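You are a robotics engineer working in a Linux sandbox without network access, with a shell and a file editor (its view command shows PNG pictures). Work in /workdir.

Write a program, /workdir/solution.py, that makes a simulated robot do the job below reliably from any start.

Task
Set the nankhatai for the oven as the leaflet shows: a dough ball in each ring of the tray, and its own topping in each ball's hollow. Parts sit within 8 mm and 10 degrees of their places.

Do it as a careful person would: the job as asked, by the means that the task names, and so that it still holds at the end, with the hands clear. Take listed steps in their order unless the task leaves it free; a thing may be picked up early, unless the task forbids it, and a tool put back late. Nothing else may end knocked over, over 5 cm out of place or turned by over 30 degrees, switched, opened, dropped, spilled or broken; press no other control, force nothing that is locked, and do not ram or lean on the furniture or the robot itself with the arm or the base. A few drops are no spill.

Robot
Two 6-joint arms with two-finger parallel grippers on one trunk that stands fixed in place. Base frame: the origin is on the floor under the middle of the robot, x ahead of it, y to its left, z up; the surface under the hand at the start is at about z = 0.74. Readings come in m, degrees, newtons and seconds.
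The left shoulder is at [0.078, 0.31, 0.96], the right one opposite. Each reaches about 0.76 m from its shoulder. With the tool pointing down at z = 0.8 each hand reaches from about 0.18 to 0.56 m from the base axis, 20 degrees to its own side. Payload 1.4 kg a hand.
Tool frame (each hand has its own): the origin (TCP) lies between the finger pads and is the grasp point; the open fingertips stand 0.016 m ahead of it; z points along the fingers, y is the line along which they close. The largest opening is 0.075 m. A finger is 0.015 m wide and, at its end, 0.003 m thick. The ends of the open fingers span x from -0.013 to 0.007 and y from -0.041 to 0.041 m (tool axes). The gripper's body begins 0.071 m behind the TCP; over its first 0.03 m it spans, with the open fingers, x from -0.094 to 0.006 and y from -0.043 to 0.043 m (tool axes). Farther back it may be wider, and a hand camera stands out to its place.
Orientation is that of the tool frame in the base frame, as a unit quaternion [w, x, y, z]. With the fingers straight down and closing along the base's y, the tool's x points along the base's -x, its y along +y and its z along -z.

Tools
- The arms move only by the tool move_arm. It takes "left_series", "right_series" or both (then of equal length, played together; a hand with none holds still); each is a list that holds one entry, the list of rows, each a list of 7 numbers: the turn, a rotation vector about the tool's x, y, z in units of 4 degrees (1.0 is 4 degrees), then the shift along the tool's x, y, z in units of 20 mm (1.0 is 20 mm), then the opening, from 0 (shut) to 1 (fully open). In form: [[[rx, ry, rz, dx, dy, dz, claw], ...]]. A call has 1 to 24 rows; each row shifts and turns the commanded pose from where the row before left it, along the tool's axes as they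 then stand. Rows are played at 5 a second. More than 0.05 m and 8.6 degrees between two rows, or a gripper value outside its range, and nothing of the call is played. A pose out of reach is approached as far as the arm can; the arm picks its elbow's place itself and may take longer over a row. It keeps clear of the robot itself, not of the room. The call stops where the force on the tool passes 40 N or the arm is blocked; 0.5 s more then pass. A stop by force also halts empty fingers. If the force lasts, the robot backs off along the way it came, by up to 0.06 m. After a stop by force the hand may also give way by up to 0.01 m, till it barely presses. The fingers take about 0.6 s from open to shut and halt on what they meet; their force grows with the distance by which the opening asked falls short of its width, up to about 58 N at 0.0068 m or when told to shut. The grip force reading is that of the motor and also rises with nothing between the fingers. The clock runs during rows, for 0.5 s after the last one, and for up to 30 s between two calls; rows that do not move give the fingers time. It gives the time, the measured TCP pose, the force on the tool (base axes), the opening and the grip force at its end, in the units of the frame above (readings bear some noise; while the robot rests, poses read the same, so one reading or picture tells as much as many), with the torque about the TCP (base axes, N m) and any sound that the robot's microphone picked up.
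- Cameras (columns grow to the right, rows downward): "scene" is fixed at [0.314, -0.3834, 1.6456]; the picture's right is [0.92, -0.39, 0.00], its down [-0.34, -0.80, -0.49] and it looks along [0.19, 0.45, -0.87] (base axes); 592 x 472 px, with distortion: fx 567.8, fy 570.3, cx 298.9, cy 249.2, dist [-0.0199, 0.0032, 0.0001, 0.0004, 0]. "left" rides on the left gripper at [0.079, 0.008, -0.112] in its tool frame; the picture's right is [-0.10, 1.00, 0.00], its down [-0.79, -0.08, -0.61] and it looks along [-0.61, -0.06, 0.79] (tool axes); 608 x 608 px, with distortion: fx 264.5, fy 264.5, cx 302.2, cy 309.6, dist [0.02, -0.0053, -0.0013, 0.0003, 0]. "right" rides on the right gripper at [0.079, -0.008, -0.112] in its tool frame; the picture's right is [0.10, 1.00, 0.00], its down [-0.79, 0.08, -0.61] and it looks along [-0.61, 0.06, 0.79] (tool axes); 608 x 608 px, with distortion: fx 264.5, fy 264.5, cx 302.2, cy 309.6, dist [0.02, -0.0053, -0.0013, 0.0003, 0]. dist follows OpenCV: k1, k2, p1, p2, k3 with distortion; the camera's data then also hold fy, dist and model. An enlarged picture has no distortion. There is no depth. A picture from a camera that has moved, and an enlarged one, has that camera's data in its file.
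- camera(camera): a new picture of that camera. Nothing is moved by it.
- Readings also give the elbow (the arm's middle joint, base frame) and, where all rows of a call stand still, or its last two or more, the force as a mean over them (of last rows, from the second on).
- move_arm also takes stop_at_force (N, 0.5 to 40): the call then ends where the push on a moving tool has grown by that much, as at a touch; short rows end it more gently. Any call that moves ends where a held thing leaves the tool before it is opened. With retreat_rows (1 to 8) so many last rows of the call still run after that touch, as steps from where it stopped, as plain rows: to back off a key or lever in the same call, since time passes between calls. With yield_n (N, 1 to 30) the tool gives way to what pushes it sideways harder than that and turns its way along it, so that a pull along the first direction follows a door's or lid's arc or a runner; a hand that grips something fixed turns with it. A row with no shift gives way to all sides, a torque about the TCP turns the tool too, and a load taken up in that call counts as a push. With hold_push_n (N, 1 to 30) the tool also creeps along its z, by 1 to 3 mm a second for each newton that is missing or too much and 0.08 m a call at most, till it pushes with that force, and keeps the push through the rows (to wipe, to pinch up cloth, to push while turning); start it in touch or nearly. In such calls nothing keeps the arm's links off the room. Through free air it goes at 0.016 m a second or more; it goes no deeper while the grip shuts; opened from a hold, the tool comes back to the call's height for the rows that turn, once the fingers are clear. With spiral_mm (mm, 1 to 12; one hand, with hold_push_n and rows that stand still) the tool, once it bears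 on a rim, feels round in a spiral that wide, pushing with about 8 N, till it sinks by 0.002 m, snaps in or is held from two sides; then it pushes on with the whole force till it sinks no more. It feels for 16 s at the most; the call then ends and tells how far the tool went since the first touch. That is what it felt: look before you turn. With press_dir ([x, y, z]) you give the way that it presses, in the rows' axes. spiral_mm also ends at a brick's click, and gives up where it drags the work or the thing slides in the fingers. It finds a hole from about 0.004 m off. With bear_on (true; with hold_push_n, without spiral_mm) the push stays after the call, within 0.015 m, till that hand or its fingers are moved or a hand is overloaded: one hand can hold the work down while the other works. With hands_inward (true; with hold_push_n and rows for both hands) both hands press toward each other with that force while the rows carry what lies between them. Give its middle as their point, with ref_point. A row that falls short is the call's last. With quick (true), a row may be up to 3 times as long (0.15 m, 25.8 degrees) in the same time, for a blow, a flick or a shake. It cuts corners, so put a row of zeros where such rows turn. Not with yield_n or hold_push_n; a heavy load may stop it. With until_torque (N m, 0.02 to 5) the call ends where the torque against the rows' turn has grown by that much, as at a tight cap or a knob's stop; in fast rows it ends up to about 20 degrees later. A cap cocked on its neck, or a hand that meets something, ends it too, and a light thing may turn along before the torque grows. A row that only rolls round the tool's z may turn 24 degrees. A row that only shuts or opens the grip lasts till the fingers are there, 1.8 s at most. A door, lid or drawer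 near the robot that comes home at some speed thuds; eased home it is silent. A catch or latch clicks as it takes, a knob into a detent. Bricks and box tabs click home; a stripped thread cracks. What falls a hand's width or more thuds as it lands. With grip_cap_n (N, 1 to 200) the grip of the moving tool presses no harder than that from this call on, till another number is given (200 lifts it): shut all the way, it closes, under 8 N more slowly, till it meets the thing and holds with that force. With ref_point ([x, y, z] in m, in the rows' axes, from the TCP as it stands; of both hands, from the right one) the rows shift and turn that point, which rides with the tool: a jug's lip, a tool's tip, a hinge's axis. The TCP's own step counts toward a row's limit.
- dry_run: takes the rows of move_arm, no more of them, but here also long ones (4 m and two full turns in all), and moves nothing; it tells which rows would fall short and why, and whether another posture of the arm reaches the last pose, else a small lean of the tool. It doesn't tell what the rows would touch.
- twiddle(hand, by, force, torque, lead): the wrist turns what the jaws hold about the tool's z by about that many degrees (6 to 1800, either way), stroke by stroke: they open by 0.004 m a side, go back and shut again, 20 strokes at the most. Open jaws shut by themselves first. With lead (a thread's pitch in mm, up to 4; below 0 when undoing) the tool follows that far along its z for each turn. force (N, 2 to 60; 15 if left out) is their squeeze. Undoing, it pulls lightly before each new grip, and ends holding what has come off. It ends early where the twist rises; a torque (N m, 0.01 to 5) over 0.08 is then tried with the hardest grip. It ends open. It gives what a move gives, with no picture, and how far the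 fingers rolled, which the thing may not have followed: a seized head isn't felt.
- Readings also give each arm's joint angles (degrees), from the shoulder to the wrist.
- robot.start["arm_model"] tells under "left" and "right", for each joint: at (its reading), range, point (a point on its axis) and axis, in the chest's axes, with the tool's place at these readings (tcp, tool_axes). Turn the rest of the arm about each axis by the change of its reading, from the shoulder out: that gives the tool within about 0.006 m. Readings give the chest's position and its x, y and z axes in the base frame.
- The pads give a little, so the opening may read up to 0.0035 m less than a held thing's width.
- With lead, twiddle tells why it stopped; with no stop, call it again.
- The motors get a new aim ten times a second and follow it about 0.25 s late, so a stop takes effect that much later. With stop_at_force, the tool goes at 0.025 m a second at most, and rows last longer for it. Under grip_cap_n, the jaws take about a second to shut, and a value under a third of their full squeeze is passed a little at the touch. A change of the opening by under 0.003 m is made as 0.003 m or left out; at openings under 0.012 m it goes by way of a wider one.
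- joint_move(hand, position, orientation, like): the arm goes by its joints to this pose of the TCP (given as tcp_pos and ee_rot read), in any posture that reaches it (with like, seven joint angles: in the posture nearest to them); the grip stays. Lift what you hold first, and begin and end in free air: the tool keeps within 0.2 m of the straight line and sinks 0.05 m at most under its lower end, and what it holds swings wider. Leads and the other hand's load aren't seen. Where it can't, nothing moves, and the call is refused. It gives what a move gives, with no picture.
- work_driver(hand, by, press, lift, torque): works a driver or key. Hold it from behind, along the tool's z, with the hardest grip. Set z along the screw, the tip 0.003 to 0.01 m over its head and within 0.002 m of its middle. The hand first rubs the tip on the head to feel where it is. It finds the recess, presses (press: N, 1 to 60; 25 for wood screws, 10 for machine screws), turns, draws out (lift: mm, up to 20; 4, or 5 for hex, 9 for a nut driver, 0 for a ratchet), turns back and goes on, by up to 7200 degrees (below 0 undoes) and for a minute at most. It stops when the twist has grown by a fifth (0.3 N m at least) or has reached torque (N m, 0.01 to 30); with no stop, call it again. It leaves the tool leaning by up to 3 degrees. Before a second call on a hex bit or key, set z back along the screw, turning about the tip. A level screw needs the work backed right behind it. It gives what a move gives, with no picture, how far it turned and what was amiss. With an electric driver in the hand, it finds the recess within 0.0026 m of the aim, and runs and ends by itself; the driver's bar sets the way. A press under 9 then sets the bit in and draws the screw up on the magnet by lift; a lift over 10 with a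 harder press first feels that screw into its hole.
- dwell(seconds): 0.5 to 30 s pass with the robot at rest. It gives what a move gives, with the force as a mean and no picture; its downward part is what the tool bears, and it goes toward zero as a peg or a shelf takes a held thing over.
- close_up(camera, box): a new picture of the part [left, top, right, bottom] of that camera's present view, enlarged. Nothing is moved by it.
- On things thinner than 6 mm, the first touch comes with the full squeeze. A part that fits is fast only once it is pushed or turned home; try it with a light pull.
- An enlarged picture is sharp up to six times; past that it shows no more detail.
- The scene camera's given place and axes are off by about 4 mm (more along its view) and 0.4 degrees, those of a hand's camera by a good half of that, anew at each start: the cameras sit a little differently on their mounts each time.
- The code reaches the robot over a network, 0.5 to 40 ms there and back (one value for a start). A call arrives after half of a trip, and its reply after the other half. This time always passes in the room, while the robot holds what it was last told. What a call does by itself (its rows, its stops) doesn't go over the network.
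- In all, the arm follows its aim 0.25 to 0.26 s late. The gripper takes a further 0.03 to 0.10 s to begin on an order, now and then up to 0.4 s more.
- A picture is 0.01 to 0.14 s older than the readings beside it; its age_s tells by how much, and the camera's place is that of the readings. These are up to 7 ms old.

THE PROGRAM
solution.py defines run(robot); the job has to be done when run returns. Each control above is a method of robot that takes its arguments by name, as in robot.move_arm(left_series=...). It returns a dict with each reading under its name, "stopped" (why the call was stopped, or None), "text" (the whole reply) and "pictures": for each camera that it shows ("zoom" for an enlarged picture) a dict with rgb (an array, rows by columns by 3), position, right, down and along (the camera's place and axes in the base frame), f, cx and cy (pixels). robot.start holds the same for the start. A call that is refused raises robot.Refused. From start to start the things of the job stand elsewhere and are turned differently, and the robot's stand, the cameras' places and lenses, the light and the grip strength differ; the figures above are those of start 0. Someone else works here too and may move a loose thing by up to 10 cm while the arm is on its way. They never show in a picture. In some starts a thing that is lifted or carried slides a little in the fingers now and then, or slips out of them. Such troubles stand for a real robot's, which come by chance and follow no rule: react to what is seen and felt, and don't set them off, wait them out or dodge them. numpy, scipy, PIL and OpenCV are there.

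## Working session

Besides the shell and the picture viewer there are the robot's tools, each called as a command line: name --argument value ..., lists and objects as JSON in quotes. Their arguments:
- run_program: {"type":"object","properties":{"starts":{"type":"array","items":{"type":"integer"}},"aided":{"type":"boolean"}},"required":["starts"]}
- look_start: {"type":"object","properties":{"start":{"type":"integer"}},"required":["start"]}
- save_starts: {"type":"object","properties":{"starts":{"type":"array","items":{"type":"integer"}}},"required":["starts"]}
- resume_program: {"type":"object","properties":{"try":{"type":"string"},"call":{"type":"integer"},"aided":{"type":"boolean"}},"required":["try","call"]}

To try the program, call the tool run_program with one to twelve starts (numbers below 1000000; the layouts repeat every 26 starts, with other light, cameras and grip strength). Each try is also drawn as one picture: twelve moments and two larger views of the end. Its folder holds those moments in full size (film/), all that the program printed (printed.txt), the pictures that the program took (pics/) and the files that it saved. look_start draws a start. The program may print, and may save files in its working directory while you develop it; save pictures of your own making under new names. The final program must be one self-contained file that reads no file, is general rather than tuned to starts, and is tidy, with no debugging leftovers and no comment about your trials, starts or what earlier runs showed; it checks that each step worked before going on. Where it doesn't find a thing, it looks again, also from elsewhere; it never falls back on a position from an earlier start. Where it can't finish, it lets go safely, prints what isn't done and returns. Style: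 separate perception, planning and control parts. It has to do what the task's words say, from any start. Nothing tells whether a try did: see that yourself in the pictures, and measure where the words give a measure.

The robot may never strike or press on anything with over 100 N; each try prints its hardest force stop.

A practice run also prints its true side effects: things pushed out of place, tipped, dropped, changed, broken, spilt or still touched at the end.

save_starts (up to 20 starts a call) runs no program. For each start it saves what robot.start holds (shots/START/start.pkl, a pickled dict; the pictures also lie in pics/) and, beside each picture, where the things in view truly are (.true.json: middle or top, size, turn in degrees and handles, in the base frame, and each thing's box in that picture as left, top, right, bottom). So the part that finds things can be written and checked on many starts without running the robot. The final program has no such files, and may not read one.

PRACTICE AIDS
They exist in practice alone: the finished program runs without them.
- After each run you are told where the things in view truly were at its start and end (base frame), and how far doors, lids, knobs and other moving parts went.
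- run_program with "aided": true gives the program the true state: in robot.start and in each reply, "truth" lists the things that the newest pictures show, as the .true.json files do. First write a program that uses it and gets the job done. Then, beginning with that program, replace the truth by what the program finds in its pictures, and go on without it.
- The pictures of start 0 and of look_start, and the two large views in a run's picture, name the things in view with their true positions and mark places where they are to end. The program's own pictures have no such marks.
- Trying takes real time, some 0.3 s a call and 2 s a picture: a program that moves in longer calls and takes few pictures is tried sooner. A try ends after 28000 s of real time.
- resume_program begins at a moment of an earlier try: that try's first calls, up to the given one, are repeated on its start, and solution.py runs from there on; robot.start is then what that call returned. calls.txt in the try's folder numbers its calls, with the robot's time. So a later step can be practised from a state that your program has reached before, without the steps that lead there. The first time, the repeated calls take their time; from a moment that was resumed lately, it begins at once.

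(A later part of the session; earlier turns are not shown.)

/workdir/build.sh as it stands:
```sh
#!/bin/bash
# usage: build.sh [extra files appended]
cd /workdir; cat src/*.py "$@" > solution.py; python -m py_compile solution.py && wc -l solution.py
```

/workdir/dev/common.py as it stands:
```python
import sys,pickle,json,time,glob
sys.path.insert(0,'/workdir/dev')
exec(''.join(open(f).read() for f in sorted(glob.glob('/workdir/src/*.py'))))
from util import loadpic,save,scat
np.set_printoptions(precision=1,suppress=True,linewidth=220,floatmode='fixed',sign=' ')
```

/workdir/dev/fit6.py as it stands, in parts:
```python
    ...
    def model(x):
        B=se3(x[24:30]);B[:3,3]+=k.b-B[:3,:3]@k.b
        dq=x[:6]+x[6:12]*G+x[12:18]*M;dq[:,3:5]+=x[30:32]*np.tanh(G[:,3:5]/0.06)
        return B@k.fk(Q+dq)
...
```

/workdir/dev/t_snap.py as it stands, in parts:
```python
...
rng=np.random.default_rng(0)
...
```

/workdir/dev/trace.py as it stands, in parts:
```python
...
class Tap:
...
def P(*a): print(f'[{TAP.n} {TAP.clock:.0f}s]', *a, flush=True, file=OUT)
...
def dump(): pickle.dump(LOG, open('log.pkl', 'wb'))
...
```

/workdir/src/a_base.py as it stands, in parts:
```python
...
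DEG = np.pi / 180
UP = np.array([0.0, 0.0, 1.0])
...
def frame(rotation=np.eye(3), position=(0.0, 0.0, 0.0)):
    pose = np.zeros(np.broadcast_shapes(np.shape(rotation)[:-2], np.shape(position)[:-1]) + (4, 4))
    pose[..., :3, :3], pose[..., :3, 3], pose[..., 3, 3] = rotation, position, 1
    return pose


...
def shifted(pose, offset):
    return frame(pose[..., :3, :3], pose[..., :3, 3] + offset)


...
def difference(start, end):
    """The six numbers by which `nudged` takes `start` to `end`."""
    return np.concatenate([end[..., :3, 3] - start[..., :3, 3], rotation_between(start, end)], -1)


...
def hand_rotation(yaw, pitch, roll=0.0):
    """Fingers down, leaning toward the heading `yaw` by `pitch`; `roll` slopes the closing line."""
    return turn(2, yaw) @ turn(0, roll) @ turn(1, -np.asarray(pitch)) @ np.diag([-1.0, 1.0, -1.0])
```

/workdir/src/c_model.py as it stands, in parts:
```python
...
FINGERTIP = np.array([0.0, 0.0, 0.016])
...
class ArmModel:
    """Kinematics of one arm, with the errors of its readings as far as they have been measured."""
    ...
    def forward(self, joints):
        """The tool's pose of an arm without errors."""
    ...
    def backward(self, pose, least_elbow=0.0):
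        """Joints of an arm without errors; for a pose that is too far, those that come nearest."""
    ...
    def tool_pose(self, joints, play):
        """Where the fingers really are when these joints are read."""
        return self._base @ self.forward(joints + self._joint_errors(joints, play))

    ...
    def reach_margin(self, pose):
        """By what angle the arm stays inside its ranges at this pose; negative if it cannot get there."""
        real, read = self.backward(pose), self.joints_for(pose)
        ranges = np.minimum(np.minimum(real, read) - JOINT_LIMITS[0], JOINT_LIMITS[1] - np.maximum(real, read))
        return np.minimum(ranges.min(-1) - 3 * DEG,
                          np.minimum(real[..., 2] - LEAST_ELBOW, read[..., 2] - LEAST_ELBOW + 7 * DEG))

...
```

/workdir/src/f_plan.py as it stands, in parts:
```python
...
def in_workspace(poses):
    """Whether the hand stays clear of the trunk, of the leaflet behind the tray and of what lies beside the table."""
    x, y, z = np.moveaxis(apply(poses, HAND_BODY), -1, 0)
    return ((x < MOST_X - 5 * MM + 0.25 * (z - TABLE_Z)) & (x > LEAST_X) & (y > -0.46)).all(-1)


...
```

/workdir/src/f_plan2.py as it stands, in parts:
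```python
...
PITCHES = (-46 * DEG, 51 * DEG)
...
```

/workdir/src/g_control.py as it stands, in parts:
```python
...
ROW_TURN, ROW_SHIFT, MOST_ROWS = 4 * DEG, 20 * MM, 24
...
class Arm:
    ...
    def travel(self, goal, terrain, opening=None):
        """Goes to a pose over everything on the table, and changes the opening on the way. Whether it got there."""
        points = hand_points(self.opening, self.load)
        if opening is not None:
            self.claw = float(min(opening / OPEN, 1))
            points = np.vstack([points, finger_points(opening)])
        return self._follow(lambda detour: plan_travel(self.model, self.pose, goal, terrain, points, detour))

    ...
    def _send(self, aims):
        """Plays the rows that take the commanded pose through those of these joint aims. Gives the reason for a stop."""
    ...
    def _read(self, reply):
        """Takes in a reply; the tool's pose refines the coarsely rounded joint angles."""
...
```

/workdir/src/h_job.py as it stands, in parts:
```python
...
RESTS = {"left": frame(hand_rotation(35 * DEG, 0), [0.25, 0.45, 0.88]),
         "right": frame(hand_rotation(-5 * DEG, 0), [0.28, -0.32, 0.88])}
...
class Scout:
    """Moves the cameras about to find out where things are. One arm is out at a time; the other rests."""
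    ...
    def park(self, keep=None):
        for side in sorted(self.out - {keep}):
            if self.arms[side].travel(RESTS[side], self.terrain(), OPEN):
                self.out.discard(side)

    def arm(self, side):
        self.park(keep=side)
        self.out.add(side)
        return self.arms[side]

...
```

```bash
cd /workdir; cat > dev/exp_short.py <<'E'

def rows_to(arm, aims):
    rows, pose = [], arm.model.forward(arm.aim)
    for goal in arm.model.forward(np.array(aims)):
        extent = difference(pose, goal); shift, twist = extent.reshape(2, 3) @ pose[:3, :3]
        rows.append([*map(float, twist / ROW_TURN), *map(float, shift / ROW_SHIFT), 1.0]); pose = goal
    return rows
def run(robot):
    global TAP
    TAP = Tap(robot); sc = Scout(TAP); sc.park(); L, R = sc.arms['left'], sc.arms['right']
    def dry(arm, q):
        path = arm.joints + (DEG * np.array(q) - arm.joints) * np.linspace(0, 1, 21)[1:, None]
        r = TAP.dry_run(**{arm.side + '_series': [rows_to(arm, path)]})
        P('DRY', arm.side, q, arm.model.forward(DEG * np.array(q))[:3, 3] * 1000, {k: v for k, v in r.items() if k not in ('text', 'truth')}, r['text'][:700])
    Q = [[68.6, 67.4, 46.8, 60.7, 97.3, -93.0], [68.9, 74.4, 43.4, 10.5, 92.7, 8.3], [68.7, 75.3, 37, 46, 134.3, 64.4], [60, 67.4, 46.8, 60.7, 97.3, -93.0]]
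    for q in Q: dry(L, q)
    R.travel(frame(hand_rotation(-50 * DEG, 0), [0.25, -0.52, 0.9]), sc.unknown_terrain)
    for q in Q: dry(L, q)
    R.travel(RESTS['right'], sc.unknown_terrain)
    goal = shifted(L.model.forward(DEG * np.array(Q[0])), 0.04 * UP)
    q = L.model.backward(goal); path = L.joints + (q - L.joints) * np.linspace(0, 1, 23)[1:, None]
    path = L.model.backward(shifted(L.model.forward(path), 0.02 * UP))
    P('SEND', L._send(list(path) + [path[-1]] * 2), TAP.mv['text'])
    for k in range(2):
        P('STILL', L._send([L.aim] * 3), L.joints / DEG, L.aim / DEG, TAP.mv['text'][:400])
    P('BACK', L.travel(RESTS['left'], sc.unknown_terrain), L.joints / DEG, L.aim / DEG, TAP.mv['text'][:400])
    P('BACK', L.travel(RESTS['left'], sc.unknown_terrain), L.joints / DEG, L.aim / DEG, TAP.mv['text'][:400])
E
./build.sh dev/trace.py dev/exp_short.py
```

```text
2293 solution.py
```

run_program --starts '[1]' --aided true

```text
start 1: the program ran to its end; ended at 33 s after 19 calls; force stops 0; side effects: none; picture: runs/027_start1/film.png
truly, at the start (base frame, m): lined oven tray middle [0.532, 0.087, 0.746], turned -90.0 degrees; cardamom dough ball middle [0.538, 0.388, 0.756], turned -93.0 degrees; whole almond middle [0.627, -0.129, 0.746], turned -72.0 degrees; cardamom dough ball middle [0.609, 0.311, 0.756], turned -93.0 degrees; whole almond middle [0.462, -0.116, 0.752], turned 84.0 degrees; cardamom dough ball middle [0.468, 0.465, 0.756], turned -93.0 degrees; whole almond middle [0.423, -0.157, 0.744], turned 96.0 degrees; rose dough ball middle [0.462, 0.283, 0.756], turned -165.0 degrees; candied cherry middle [0.437, -0.192, 0.755], turned -11.0 degrees; rose dough ball middle [0.542, 0.462, 0.756], turned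 -93.0 degrees; candied cherry middle [0.435, -0.239, 0.755], turned 5.0 degrees; rose dough ball middle [0.626, 0.394, 0.756], turned -87.0 degrees; candied cherry middle [0.511, -0.276, 0.755], turned 30.0 degrees; cocoa dough ball middle [0.615, 0.459, 0.756], turned -93.0 degrees; pistachio kernel middle [0.465, -0.295, 0.753], turned -55.0 degrees; cocoa dough ball middle [0.439, 0.404, 0.756], turned 19.0 degrees
truly, at the end (base frame, m): lined oven tray middle [0.532, 0.087, 0.746], turned -90.0 degrees; cardamom dough ball middle [0.538, 0.388, 0.756], turned -93.0 degrees; whole almond middle [0.627, -0.129, 0.746], turned -72.0 degrees; cardamom dough ball middle [0.609, 0.311, 0.756], turned -93.0 degrees; whole almond middle [0.462, -0.116, 0.752], turned 84.0 degrees; cardamom dough ball middle [0.468, 0.465, 0.756], turned -93.0 degrees; whole almond middle [0.423, -0.157, 0.744], turned 96.0 degrees; rose dough ball middle [0.462, 0.283, 0.756], turned -165.0 degrees; candied cherry middle [0.437, -0.192, 0.755], turned -11.0 degrees; rose dough ball middle [0.542, 0.462, 0.756], turned -93.0 degrees; candied cherry middle [0.435, -0.239, 0.755], turned 5.0 degrees; rose dough ball middle [0.626, 0.394, 0.756], turned -87.0 degrees; candied cherry middle [0.511, -0.276, 0.755], turned 30.0 degrees; cocoa dough ball middle [0.615, 0.459, 0.756], turned -93.0 degrees; pistachio kernel middle [0.465, -0.295, 0.753], turned -55.0 degrees; cocoa dough ball middle [0.439, 0.404, 0.756], turned 19.0 degrees
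```

```bash
cd /workdir; cat runs/027_start1/trace.txt | cut -c1-900
```

```text
[3 5s] DRY left [68.6, 67.4, 46.8, 60.7, 97.3, -93.0] [ 315.4 -174.4  783.4] {'stopped': None, 'left hand would fall short': 'row 20 (row 20: the arm would meet the other arm; short by 0.046 m and 9.0 degrees; no clear posture reaches the last pose from here; it does with the tool turned by [5.0, -14.0, 1.0] degrees about the base axes)', 'pictures': {}} left hand would fall short: row 20 (row 20: the arm would meet the other arm; short by 0.046 m and 9.0 degrees; no clear posture reaches the last pose from here; it does with the tool turned by [5.0, -14.0, 1.0] degrees about the base axes)
[4 5s] DRY left [68.9, 74.4, 43.4, 10.5, 92.7, 8.3] [ 306.5 -334.6  786.6] {'stopped': None, 'left hand would fall short': 'row 19, 20 (row 19: the arm would meet the other arm; short by 0.008 m and 1.0 degrees; no clear posture reaches the last pose from here; it does with the tool turned by [-26.0, -14.0, 3.0] degrees about the base axes)', 'pictures': {}} left hand would fall short: row 19, 20 (row 19: the arm would meet the other arm; short by 0.008 m and 1.0 degrees; no clear posture reaches the last pose from here; it does with the tool turned by [-26.0, -14.0, 3.0] degrees about the base axes)
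[5 5s] DRY left [68.7, 75.3, 37, 46, 134.3, 64.4] [ 355.6 -216.7  777.3] {'stopped': None, 'left hand would fall short': 'row 19, 20 (row 19: the arm would meet the other arm; short by 0.033 m and 3.0 degrees; no clear posture reaches the last pose from here; it does with the tool turned by [-10.0, -1.0, -11.0] degrees about the base axes)', 'pictures': {}} left hand would fall short: row 19, 20 (row 19: the arm would meet the other arm; short by 0.033 m and 3.0 degrees; no clear posture reaches the last pose from here; it does with the tool turned by [-10.0, -1.0, -11.0] degrees about the base axes)
[6 5s] DRY left [60, 67.4, 46.8, 60.7, 97.3, -93.0] [ 383.5 -130.8  783.4] {'stopped': None, 'every row is in reach': '', 'pictures': {}} every row is in reach
[8 8s] DRY left [68.6, 67.4, 46.8, 60.7, 97.3, -93.0] [ 315.4 -174.4  783.4] {'stopped': None, 'every row is in reach': '', 'pictures': {}} every row is in reach
[9 8s] DRY left [68.9, 74.4, 43.4, 10.5, 92.7, 8.3] [ 306.5 -334.6  786.6] {'stopped': None, 'every row is in reach': '', 'pictures': {}} every row is in reach
[10 8s] DRY left [68.7, 75.3, 37, 46, 134.3, 64.4] [ 355.6 -216.7  777.3] {'stopped': None, 'every row is in reach': '', 'pictures': {}} every row is in reach
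[11 8s] DRY left [60, 67.4, 46.8, 60.7, 97.3, -93.0] [ 383.5 -130.8  783.4] {'stopped': None, 'every row is in reach': '', 'pictures': {}} every row is in reach
[14 22s] SEND None clock: 21.5
left_tcp_pos: [0.3167, -0.1759, 0.8495]
left_ee_rot: [0.036, 0.983, 0.167, 0.071]
left_wrist_force: [-0.8, 0.5, -0.2]
left_mean force: [-2.71, 6.2, -0.23]
left_ft_torque: [-0.03, 0.05, 0.05]
left_grip_width: 0.0751
left_grip_force: 0.2
left_joint angles: [68.4, 65.3, 0.0, 35.9, 73.1, 97.1, -92.6]
left_elbow: [0.1549, 0.058, 1.0702]
right_tcp_pos: [0.2803, -0.3188, 0.8823]
right_ee_rot: [0.004, 0.044, 0.999, 0.001]
right_wrist_force: [1.6, -0.5, 0.2]
right_mean force: [1.87, -0.8, -0.11]
right_ft_torque: [0.01, 0.01, -0.01]
right_grip_width: 0.0751
right_grip_force: 0.1
right_joint angles: [-5.0, 2.5, 0.0, 124.8, 52.1, 89.9, 0.2]
right_elbow: [0.0908, -0.3029, 1.2241]
left joints allow a turn about the tool's z of: [20.0, -10.0]
chest position: [0.0, -0.0, 0.96]
chest axes: [[1.0, 0.0, 0.0], [0.0, 1.0, 0.0], [0.0, 0.0, 1.0]]
[15 23s] STILL None [ 68.5  65.4  35.8  73.2  97.1 -92.6] [ 68.6  65.2  37.5  72.3  97.3 -93.0] clock: 22.6
left_tcp_pos: [0.3168, -0.1759, 0.8493]
left_ee_rot: [0.036, 0.983, 0.167, 0.071]
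left_wrist_force: [-0.8, 3.4, 0.2]
left_mean force: [-0.73, 2.05, 0.11]
left_ft_torque: [0.03, 0.03, 0.04]
left_grip_width: 0.0751
left_grip_force: 0.0
left_joint angles: [68.4, 65.4, 0.0, 35.8, 73.2, 97.1, -92.6]
left_elbow: [0.156, 0.058, 1.0699]
right_tcp_pos: [0.2803, -0.3188, 0.8823]
right_ee_rot: [0
[16 24s] STILL None [ 68.4  65.4  35.8  73.2  97.1 -92.7] [ 68.6  65.2  37.5  72.3  97.3 -93.0] clock: 23.7
left_tcp_pos: [0.3168, -0.1759, 0.8493]
left_ee_rot: [0.036, 0.983, 0.167, 0.071]
left_wrist_force: [-1.2, 2.7, 0.4]
left_mean force: [-0.93, 2.52, 0.38]
left_ft_torque: [0.01, 0.05, 0.0]
left_grip_width: 0.0751
left_grip_force: 0.1
left_joint angles: [68.4, 65.4, 0.0, 35.8, 73.2, 97.1, -92.7]
left_elbow: [0.156, 0.058, 1.0699]
right_tcp_pos: [0.2802, -0.3187, 0.8823]
right_ee_rot: [0.
[18 32s] BACK True [-37.4   6.7 119.7  52.9  90.1  -2.8] [-37.9   6.6 120.0  52.3  89.8  -2.4] clock: 31.9
left_tcp_pos: [0.2509, 0.449, 0.884]
left_ee_rot: [0.004, -0.297, 0.955, 0.003]
left_wrist_force: [2.3, 2.1, 0.1]
left_mean force: [2.8, 1.63, 0.11]
left_ft_torque: [0.0, 0.07, -0.08]
left_grip_width: 0.0751
left_grip_force: 0.2
left_joint angles: [-37.4, 6.7, 0.0, 119.7, 52.9, 90.1, -2.8]
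left_elbow: [0.1, 0.3311, 1.222]
right_tcp_pos: [0.2801, -0.3187, 0.8822]
right_ee_rot: [0.004, 0
[19 34s] BACK True [-37.7   7.6 119.9  52.7  89.9  -2.4] [-38.0   8.2 120.0  52.2  89.7  -2.4] clock: 33.5
left_tcp_pos: [0.2498, 0.4488, 0.88]
left_ee_rot: [-0.001, -0.303, 0.953, -0.002]
left_wrist_force: [-0.3, -0.6, 1.0]
left_mean force: [-0.68, -1.57, 0.7]
left_ft_torque: [0.01, 0.04, 0.01]
left_grip_width: 0.0751
left_grip_force: 0.0
left_joint angles: [-37.7, 7.6, 0.0, 119.9, 52.7, 89.9, -2.4]
left_elbow: [0.1029, 0.3341, 1.2219]
right_tcp_pos: [0.2801, -0.3187, 0.8822]
right_ee_rot:
```

```bash
cd /workdir; cat > dev/exp_short.py <<'E'

def run(robot):
    global TAP
    TAP = Tap(robot); sc = Scout(TAP); sc.park(); L, R = sc.arms['left'], sc.arms['right']
    USUAL = None
    def play(arm, path, tag):
        rows, pose = [], arm.model.forward(arm.aim)
        for goal in arm.model.forward(np.array(path)):
            extent = difference(pose, goal); shift, twist = extent.reshape(2, 3) @ pose[:3, :3]
            rows.append([*map(float, twist / ROW_TURN), *map(float, shift / ROW_SHIFT), 1.0]); pose = goal
        r = TAP.move_arm(**{arm.side + '_series': [rows]}); arm._read(r); arm.aim = path[-1]
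        extra = {k: v for k, v in r.items() if not k.startswith(('left_', 'right_', 'chest')) and k not in ('text', 'truth', 'pictures')}
        P(tag, 'at', arm.joints / DEG, 'aim', arm.aim / DEG, 'off', difference(arm.model.forward(arm.aim), arm.model.forward(arm.joints))[:3] * 1000, extra, [l for l in r['text'].split('\n') if not l.startswith(('left_', 'right_', 'chest', 'clock'))])
    def line(a, b, n=12): return list(a + (b - a) * np.linspace(0, 1, n + 1)[1:, None]) + [b] * 3
    A = DEG * np.array([50, 58, 62, 52, 97, -80.]); B = DEG * np.array([70, 64, 52, 57, 97.3, -93.0])
    L.travel(L.model.tool_pose(A, 0.), sc.unknown_terrain)
    play(L, line(L.aim, A, 3), 'A'); play(L, line(A, B), 'B blocked'); play(L, [B] * 3, 'still'); play(L, line(B, A), 'back to A'); play(L, [A] * 3, 'still')
    def resync(q):
        T = L.model.forward(q); x, y, z, w = Rotation.from_matrix(T[:3, :3]).as_quat(); c = TAP.clock
        r = TAP.joint_move(hand='left', position=T[:3, 3].tolist(), orientation=[w, x, y, z]); L._read(r); L.aim = q
        P('JOINT MOVE', TAP.clock - c, 'at', L.joints / DEG, 'aim', q / DEG, r['stopped'], [l for l in r['text'].split('\n') if not l.startswith(('left_', 'right_', 'chest', 'clock'))])
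    resync(A); play(L, [A] * 3, 'still')
    C = DEG * np.array([10, 60, 36, 74, 90, 0.]); play(L, line(A, C, 20), 'C')
    D = L.model.backward(shifted(L.model.forward(C), [0.0, 0, 0]))
    rows = [[0, 0, 0, -0.5, 0, 0, 1.0]] * 8 + [[0, 0, 0, 0, 0, 0, 1.0]] * 3
    r = TAP.move_arm(left_series=[rows]); L._read(r); P('FAR', L.joints / DEG, r['left_tcp_pos'], [l for l in r['text'].split('\n') if not l.startswith(('left_', 'right_', 'chest', 'clock'))], [k for k in r if not k.startswith(('left_', 'right_', 'chest'))])
    rows = [[0, 0, 0, 0.5, 0, 0, 1.0]] * 8 + [[0, 0, 0, 0, 0, 0, 1.0]] * 3
    r = TAP.move_arm(left_series=[rows]); L._read(r); P('BACK', L.joints / DEG, r['left_tcp_pos'], L.model.forward(C)[:3, 3] * 1000)
    resync(C); play(L, [C] * 3, 'still'); resync(C); play(L, line(C, A, 20), 'A')
E
./build.sh dev/trace.py dev/exp_short.py
```

```text
2295 solution.py
```

run_program --starts '[1]' --aided true

```text
start 1: the program ran to its end; ended at 42 s after 18 calls; force stops 0; side effects: none; picture: runs/028_start1/film.png
truly, at the start (base frame, m): lined oven tray middle [0.532, 0.087, 0.746], turned -90.0 degrees; cardamom dough ball middle [0.538, 0.388, 0.756], turned -93.0 degrees; whole almond middle [0.627, -0.129, 0.746], turned -72.0 degrees; cardamom dough ball middle [0.609, 0.311, 0.756], turned -93.0 degrees; whole almond middle [0.462, -0.116, 0.752], turned 84.0 degrees; cardamom dough ball middle [0.468, 0.465, 0.756], turned -93.0 degrees; whole almond middle [0.423, -0.157, 0.744], turned 96.0 degrees; rose dough ball middle [0.462, 0.283, 0.756], turned -165.0 degrees; candied cherry middle [0.437, -0.192, 0.755], turned -11.0 degrees; rose dough ball middle [0.542, 0.462, 0.756], turned -93.0 degrees; candied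 cherry middle [0.435, -0.239, 0.755], turned 5.0 degrees; rose dough ball middle [0.626, 0.394, 0.756], turned -87.0 degrees; candied cherry middle [0.511, -0.276, 0.755], turned 30.0 degrees; cocoa dough ball middle [0.615, 0.459, 0.756], turned -93.0 degrees; pistachio kernel middle [0.465, -0.295, 0.753], turned -55.0 degrees; cocoa dough ball middle [0.439, 0.404, 0.756], turned 19.0 degrees
truly, at the end (base frame, m): lined oven tray middle [0.532, 0.087, 0.746], turned -90.0 degrees; cardamom dough ball middle [0.538, 0.388, 0.756], turned -93.0 degrees; whole almond middle [0.627, -0.129, 0.746], turned -72.0 degrees; cardamom dough ball middle [0.609, 0.311, 0.756], turned -93.0 degrees; whole almond middle [0.462, -0.116, 0.752], turned 84.0 degrees; cardamom dough ball middle [0.468, 0.465, 0.756], turned -93.0 degrees; whole almond middle [0.423, -0.157, 0.744], turned 96.0 degrees; rose dough ball middle [0.462, 0.283, 0.756], turned -165.0 degrees; rose dough ball middle [0.542, 0.462, 0.756], turned -93.0 degrees; candied cherry middle [0.435, -0.239, 0.755], turned 5.0 degrees; rose dough ball middle [0.626, 0.394, 0.756], turned -87.0 degrees; candied cherry middle [0.511, -0.276, 0.755], turned 30.0 degrees; cocoa dough ball middle [0.615, 0.459, 0.756], turned -93.0 degrees; pistachio kernel middle [0.465, -0.295, 0.753], turned -55.0 degrees; cocoa dough ball middle [0.439, 0.404, 0.756], turned 19.0 degrees; pistachio kernel middle [0.628, -0.279, 0.745], turned 77.0 degrees
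```

```bash
cd /workdir; cat runs/028_start1/trace.txt | cut -c1-700
```

```text
[5 15s] A at [ 49.9  57.3  63.0  51.7  97.1 -79.9] aim [ 50.0  58.0  62.0  52.0  97.0 -80.0] off [-0.3  2.5  1.6] {'stopped': None, 'clock': 15.1, "left joints allow a turn about the tool's z of": [30.0, -200.0]} ["left joints allow a turn about the tool's z of: [30.0, -200.0]"]
[6 18s] B blocked at [ 64.2  62.3  54.0  56.1  97.0 -89.0] aim [ 70.0  64.0  52.0  57.0  97.3 -93.0] off [ 44.7  30.7   5.6] {'stopped': None, 'clock': 17.5, 'left hand out of reach, approached as far as the arm can': 'row 9 (row 9: the arm would meet the other arm; short by 0.004 m and 1.0 degrees)', "left joints allow a turn about the tool's z of": [20.0, 0.0]} ['left hand out of reach, approached as far as the arm can: row 9 (row 9: the arm would meet the other arm; short by 0.004 m and 1.0 degrees)', "left joints allow a turn about the tool's z of: [20.0, 0.0]"]
[7 19s] still at [ 64.2  62.2  54.0  56.1  97.0 -89.0] aim [ 70.0  64.0  52.0  57.0  97.3 -93.0] off [ 44.6  30.5   5.8] {'stopped': None, 'clock': 18.6, "left joints allow a turn about the tool's z of": [20.0, 0.0]} ["left joints allow a turn about the tool's z of: [20.0, 0.0]"]
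[8 22s] back to A at [ 44.7  55.5  68.8  48.7  96.9 -76.8] aim [ 50.0  58.0  62.0  52.0  97.0 -80.0] off [17.0 48.8 -8.9] {'stopped': None, 'clock': 22.1, "left joints allow a turn about the tool's z of": [40.0, -200.0]} ["left joints allow a turn about the tool's z of: [40.0, -200.0]"]
[9 23s] still at [ 44.7  55.5  68.8  48.7  96.9 -76.8] aim [ 50.0  58.0  62.0  52.0  97.0 -80.0] off [17.0 48.8 -8.9] {'stopped': None, 'clock': 23.2, "left joints allow a turn about the tool's z of": [40.0, -200.0]} ["left joints allow a turn about the tool's z of: [40.0, -200.0]"]
[10 24s] JOINT MOVE 0.8000000000000007 at [ 49.8  56.9  61.9  51.8  96.9 -79.8] aim [ 50.0  58.0  62.0  52.0  97.0 -80.0] None []
[11 25s] still at [ 49.9  57.0  61.9  51.8  96.9 -79.8] aim [ 50.0  58.0  62.0  52.0  97.0 -80.0] off [ 3.0 -2.2  9.0] {'stopped': None, 'clock': 25.1, "left joints allow a turn about the tool's z of": [30.0, -200.0]} ["left joints allow a turn about the tool's z of: [30.0, -200.0]"]
[12 30s] C at [10.0 58.8 37.5 73.0 90.1 -0.4] aim [ 10.0  60.0  36.0  74.0  90.0   0.0] off [ 0.5  0.6  3.7] {'stopped': None, 'clock': 30.2, "left joints allow a turn about the tool's z of": [120.0, -120.0]} ["left joints allow a turn about the tool's z of: [120.0, -120.0]"]
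[13 31s] FAR [10.0 66.5 20.8 74.0 90.1 -0.4] [0.5915, 0.207, 0.8948] ['left hand out of reach, approached as far as the arm can: row 2 (row 2: joint 4 at its end (1 is at the shoulder); short by 0.01 m and 0.0 degrees)', "left joints allow a turn about the tool's z of: [10.0, -10.0]"] ['stopped', 'text', 'clock', 'left hand out of reach, approached as far as the arm can', "left joints allow a turn about the tool's z of", 'truth', 'pictures']
[14 34s] BACK [10.0 39.7 76.6 54.9 90.1 -0.2] [0.4818, 0.2262, 0.8645] [ 549.4  213.7  881.7]
[15 35s] JOINT MOVE 1.1000000000000014 at [10.0 58.8 36.9 72.9 90.1 -0.2] aim [ 10.0  60.0  36.0  74.0  90.0   0.0] None []
[16 36s] still at [10.0 58.6 37.2 73.5 90.1 -0.2] aim [ 10.0  60.0  36.0  74.0  90.0   0.0] off [-0.1  0.5  6.2] {'stopped': None, 'clock': 36.2, "left joints allow a turn about the tool's z of": [120.0, -120.0]} ["left joints allow a turn about the tool's z of: [120.0, -120.0]"]
[17 37s] JOINT MOVE 0.6999999999999957 at [10.0 58.7 36.8 73.5 90.1 -0.2] aim [ 10.0  60.0  36.0  74.0  90.0   0.0] None []
[18 42s] A at [ 50.1  59.0  61.8  52.2  96.8 -79.3] aim [ 50.0  58.0  62.0  52.0  97.0 -80.0] off [-2.8  1.6 -7.9] {'stopped': None, 'clock': 42.0, "left joints allow a turn about the tool's z of": [30.0, -200.0]} ["left joints allow a turn about the tool's z of: [30.0, -200.0]"]
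```

```bash
cd /workdir; cat > dev/exp_short.py <<'E'

def rows_to(arm, aims):
    rows, pose = [], arm.model.forward(arm.aim)
    for goal in arm.model.forward(np.array(aims)):
        extent = difference(pose, goal); shift, twist = extent.reshape(2, 3) @ pose[:3, :3]
        rows.append([*map(float, twist / ROW_TURN), *map(float, shift / ROW_SHIFT), 1.0]); pose = goal
    return rows
def run(robot):
    global TAP
    TAP = Tap(robot); sc = Scout(TAP); sc.park(); L, R = sc.arms['left'], sc.arms['right']; rng = sc.rng; res = []
    def dry(arm, q):
        path = arm.aim + (q - arm.aim) * np.linspace(0, 1, 21)[1:, None]
        return TAP.dry_run(**{arm.side + '_series': [rows_to(arm, path)]})['text']
    for e in (24, 22, 21, 20, 19, 18, 16): P('elbow', e, dry(L, DEG * np.array([0, 60, e, 80, 90, 0.]))[:110])
    for j, v in ((3, 88), (3, 90), (3, 92), (5, 118), (5, 120), (5, 122), (2, 150), (2, 155)):
        q = DEG * np.array([0, 10 if j == 2 else 30, 60, 20, 90, 0.]); q[j] = v * DEG; P('joint', j, v, dry(L, q)[:110])
    for arm in (L, R):
        m = arm.model; n = 200000
        tips = np.column_stack([rng.uniform(0.2, 0.6, n), rng.uniform(-0.45, 0.6, n), 0.745 + 0.25 * rng.random(n) ** 3])
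        rot = hand_rotation(rng.uniform(-np.pi, np.pi, n), rng.uniform(*PITCHES, n), rng.normal(0, 12 * DEG, n))
        T = frame(rot, tips - rot @ FINGERTIP); T = T[(m.reach_margin(T) > 0) & in_workspace(T)]; Q = m.backward(T)
        for lo, hi, k in ((-100, 45, 120), (45, 60, 200), (60, 100, 120)):
            for q in Q[(Q[:, 0] > lo * DEG) & (Q[:, 0] < hi * DEG)][:k]: res.append((arm.side, q, dry(arm, q)))
    pickle.dump(res, open('res.pkl', 'wb'))
E
./build.sh dev/trace.py dev/exp_short.py
```

```text
2290 solution.py
```

run_program --starts '[1]' --aided true

```text
start 1: the program ran to its end; ended at 15 s after 897 calls; force stops 0; side effects: none; picture: runs/029_start1/film.png
truly, at the start (base frame, m): lined oven tray middle [0.532, 0.087, 0.746], turned -90.0 degrees; cardamom dough ball middle [0.538, 0.388, 0.756], turned -93.0 degrees; whole almond middle [0.627, -0.129, 0.746], turned -72.0 degrees; cardamom dough ball middle [0.609, 0.311, 0.756], turned -93.0 degrees; whole almond middle [0.462, -0.116, 0.752], turned 84.0 degrees; cardamom dough ball middle [0.468, 0.465, 0.756], turned -93.0 degrees; whole almond middle [0.423, -0.157, 0.744], turned 96.0 degrees; rose dough ball middle [0.462, 0.283, 0.756], turned -165.0 degrees; candied cherry middle [0.437, -0.192, 0.755], turned -11.0 degrees; rose dough ball middle [0.542, 0.462, 0.756], turned -93.0 degrees; candied cherry middle [0.435, -0.239, 0.755], turned 5.0 degrees; rose dough ball middle [0.626, 0.394, 0.756], turned -87.0 degrees; candied cherry middle [0.511, -0.276, 0.755], turned 30.0 degrees; cocoa dough ball middle [0.615, 0.459, 0.756], turned -93.0 degrees; pistachio kernel middle [0.465, -0.295, 0.753], turned -55.0 degrees; cocoa dough ball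 middle [0.439, 0.404, 0.756], turned 19.0 degrees
truly, at the end (base frame, m): lined oven tray middle [0.532, 0.087, 0.746], turned -90.0 degrees; cardamom dough ball middle [0.538, 0.388, 0.756], turned -93.0 degrees; whole almond middle [0.627, -0.129, 0.746], turned -72.0 degrees; cardamom dough ball middle [0.609, 0.311, 0.756], turned -93.0 degrees; whole almond middle [0.462, -0.116, 0.752], turned 84.0 degrees; cardamom dough ball middle [0.468, 0.465, 0.756], turned -93.0 degrees; whole almond middle [0.423, -0.157, 0.744], turned 96.0 degrees; rose dough ball middle [0.462, 0.283, 0.756], turned -165.0 degrees; candied cherry middle [0.437, -0.192, 0.755], turned -11.0 degrees; rose dough ball middle [0.542, 0.462, 0.756], turned -93.0 degrees; candied cherry middle [0.435, -0.239, 0.755], turned 5.0 degrees; rose dough ball middle [0.626, 0.394, 0.756], turned -87.0 degrees; candied cherry middle [0.511, -0.276, 0.755], turned 30.0 degrees; cocoa dough ball middle [0.615, 0.459, 0.756], turned -93.0 degrees; pistachio kernel middle [0.465, -0.295, 0.753], turned -55.0 degrees; cocoa dough ball middle [0.439, 0.404, 0.756], turned 19.0 degrees
```

```bash
cd /workdir/dev; cat ../runs/029_start1/trace.txt | cut -c1-200; cat > t_dry.py <<'E'
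exec(open('common.py').read());import re,collections
res=pickle.load(open(f'../runs/{sys.argv[1]}/res.pkl','rb'))
for side in ('left','right'):
    m=ArmModel(side);g=collections.defaultdict(list);tot=0
    for s,q,t in res:
        if s!=side: continue
        tot+=1
        if 'every row' not in t:
            why=re.search(r'\(row \d+: ([^;]*);',t);g[why[1] if why else t[:80]].append((q/DEG,m.forward(q)[:3,3]*1000,re.search(r'row [\d, ]+',t)[0]))
    print(side,tot)
    for k,v in g.items():
        v.sort(key=lambda x:x[0][0]);print(' ',k,len(v))
        for x in v[:7]: print('     ',*x)
E
python t_dry.py 029_start1
```

```text
[3 5s] elbow 24 every row is in reach
[4 5s] elbow 22 every row is in reach
[5 5s] elbow 21 every row is in reach
[6 5s] elbow 20 every row is in reach
[7 5s] elbow 19 every row is in reach
[8 5s] elbow 18 every row is in reach
[9 5s] elbow 16 every row is in reach
[10 5s] joint 3 88 every row is in reach
[11 5s] joint 3 90 left hand would fall short: row 20 (row 20: joint 4 at its end (1 is at the shoulder); short by 0.013 m and 2.
[12 5s] joint 3 92 left hand would fall short: row 19, 20 (row 19: joint 4 at its end (1 is at the shoulder); short by 0.014 m an
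[13 5s] joint 5 118 every row is in reach
[14 5s] joint 5 120 every row is in reach
[15 5s] joint 5 122 left hand would fall short: row 20 (row 20: joint 6 at its end (1 is at the shoulder); short by 0.012 m and 4.
[16 5s] joint 2 150 every row is in reach
[17 5s] joint 2 155 left hand would fall short: row 19, 20 (row 19: the arm would meet the robot's body; short by 0.006 m and 1.0 
left 440
  the arm would meet the other arm 20
      [  59.9   78.2   33.7   36.2  111.6   41.3] [ 404.0 -225.0  757.7] row 20 
      [ 62.6  74.5  33.7  65.1 113.5 -57.4] [ 391.6 -121.3  797.7] row 20 
      [ 62.7  76.3  37.5  32.4  72.6 -21.8] [ 315.6 -269.0  757.9] row 20 
      [ 62.8  68.9  46.8  56.1  56.5 -81.3] [ 257.3 -205.8  767.1] row 20 
      [  63.5   70.1   40.1   58.9   71.4 -111.5] [ 306.3 -226.5  784.5] row 20 
      [ 63.6  67.3  64.6  -2.9  97.4 -13.4] [ 374.9 -262.2  759.9] row 20 
      [ 63.7  76.2  37.7  51.4 104.4 -87.9] [ 391.8 -183.0  761.1] row 20 
right 440
```

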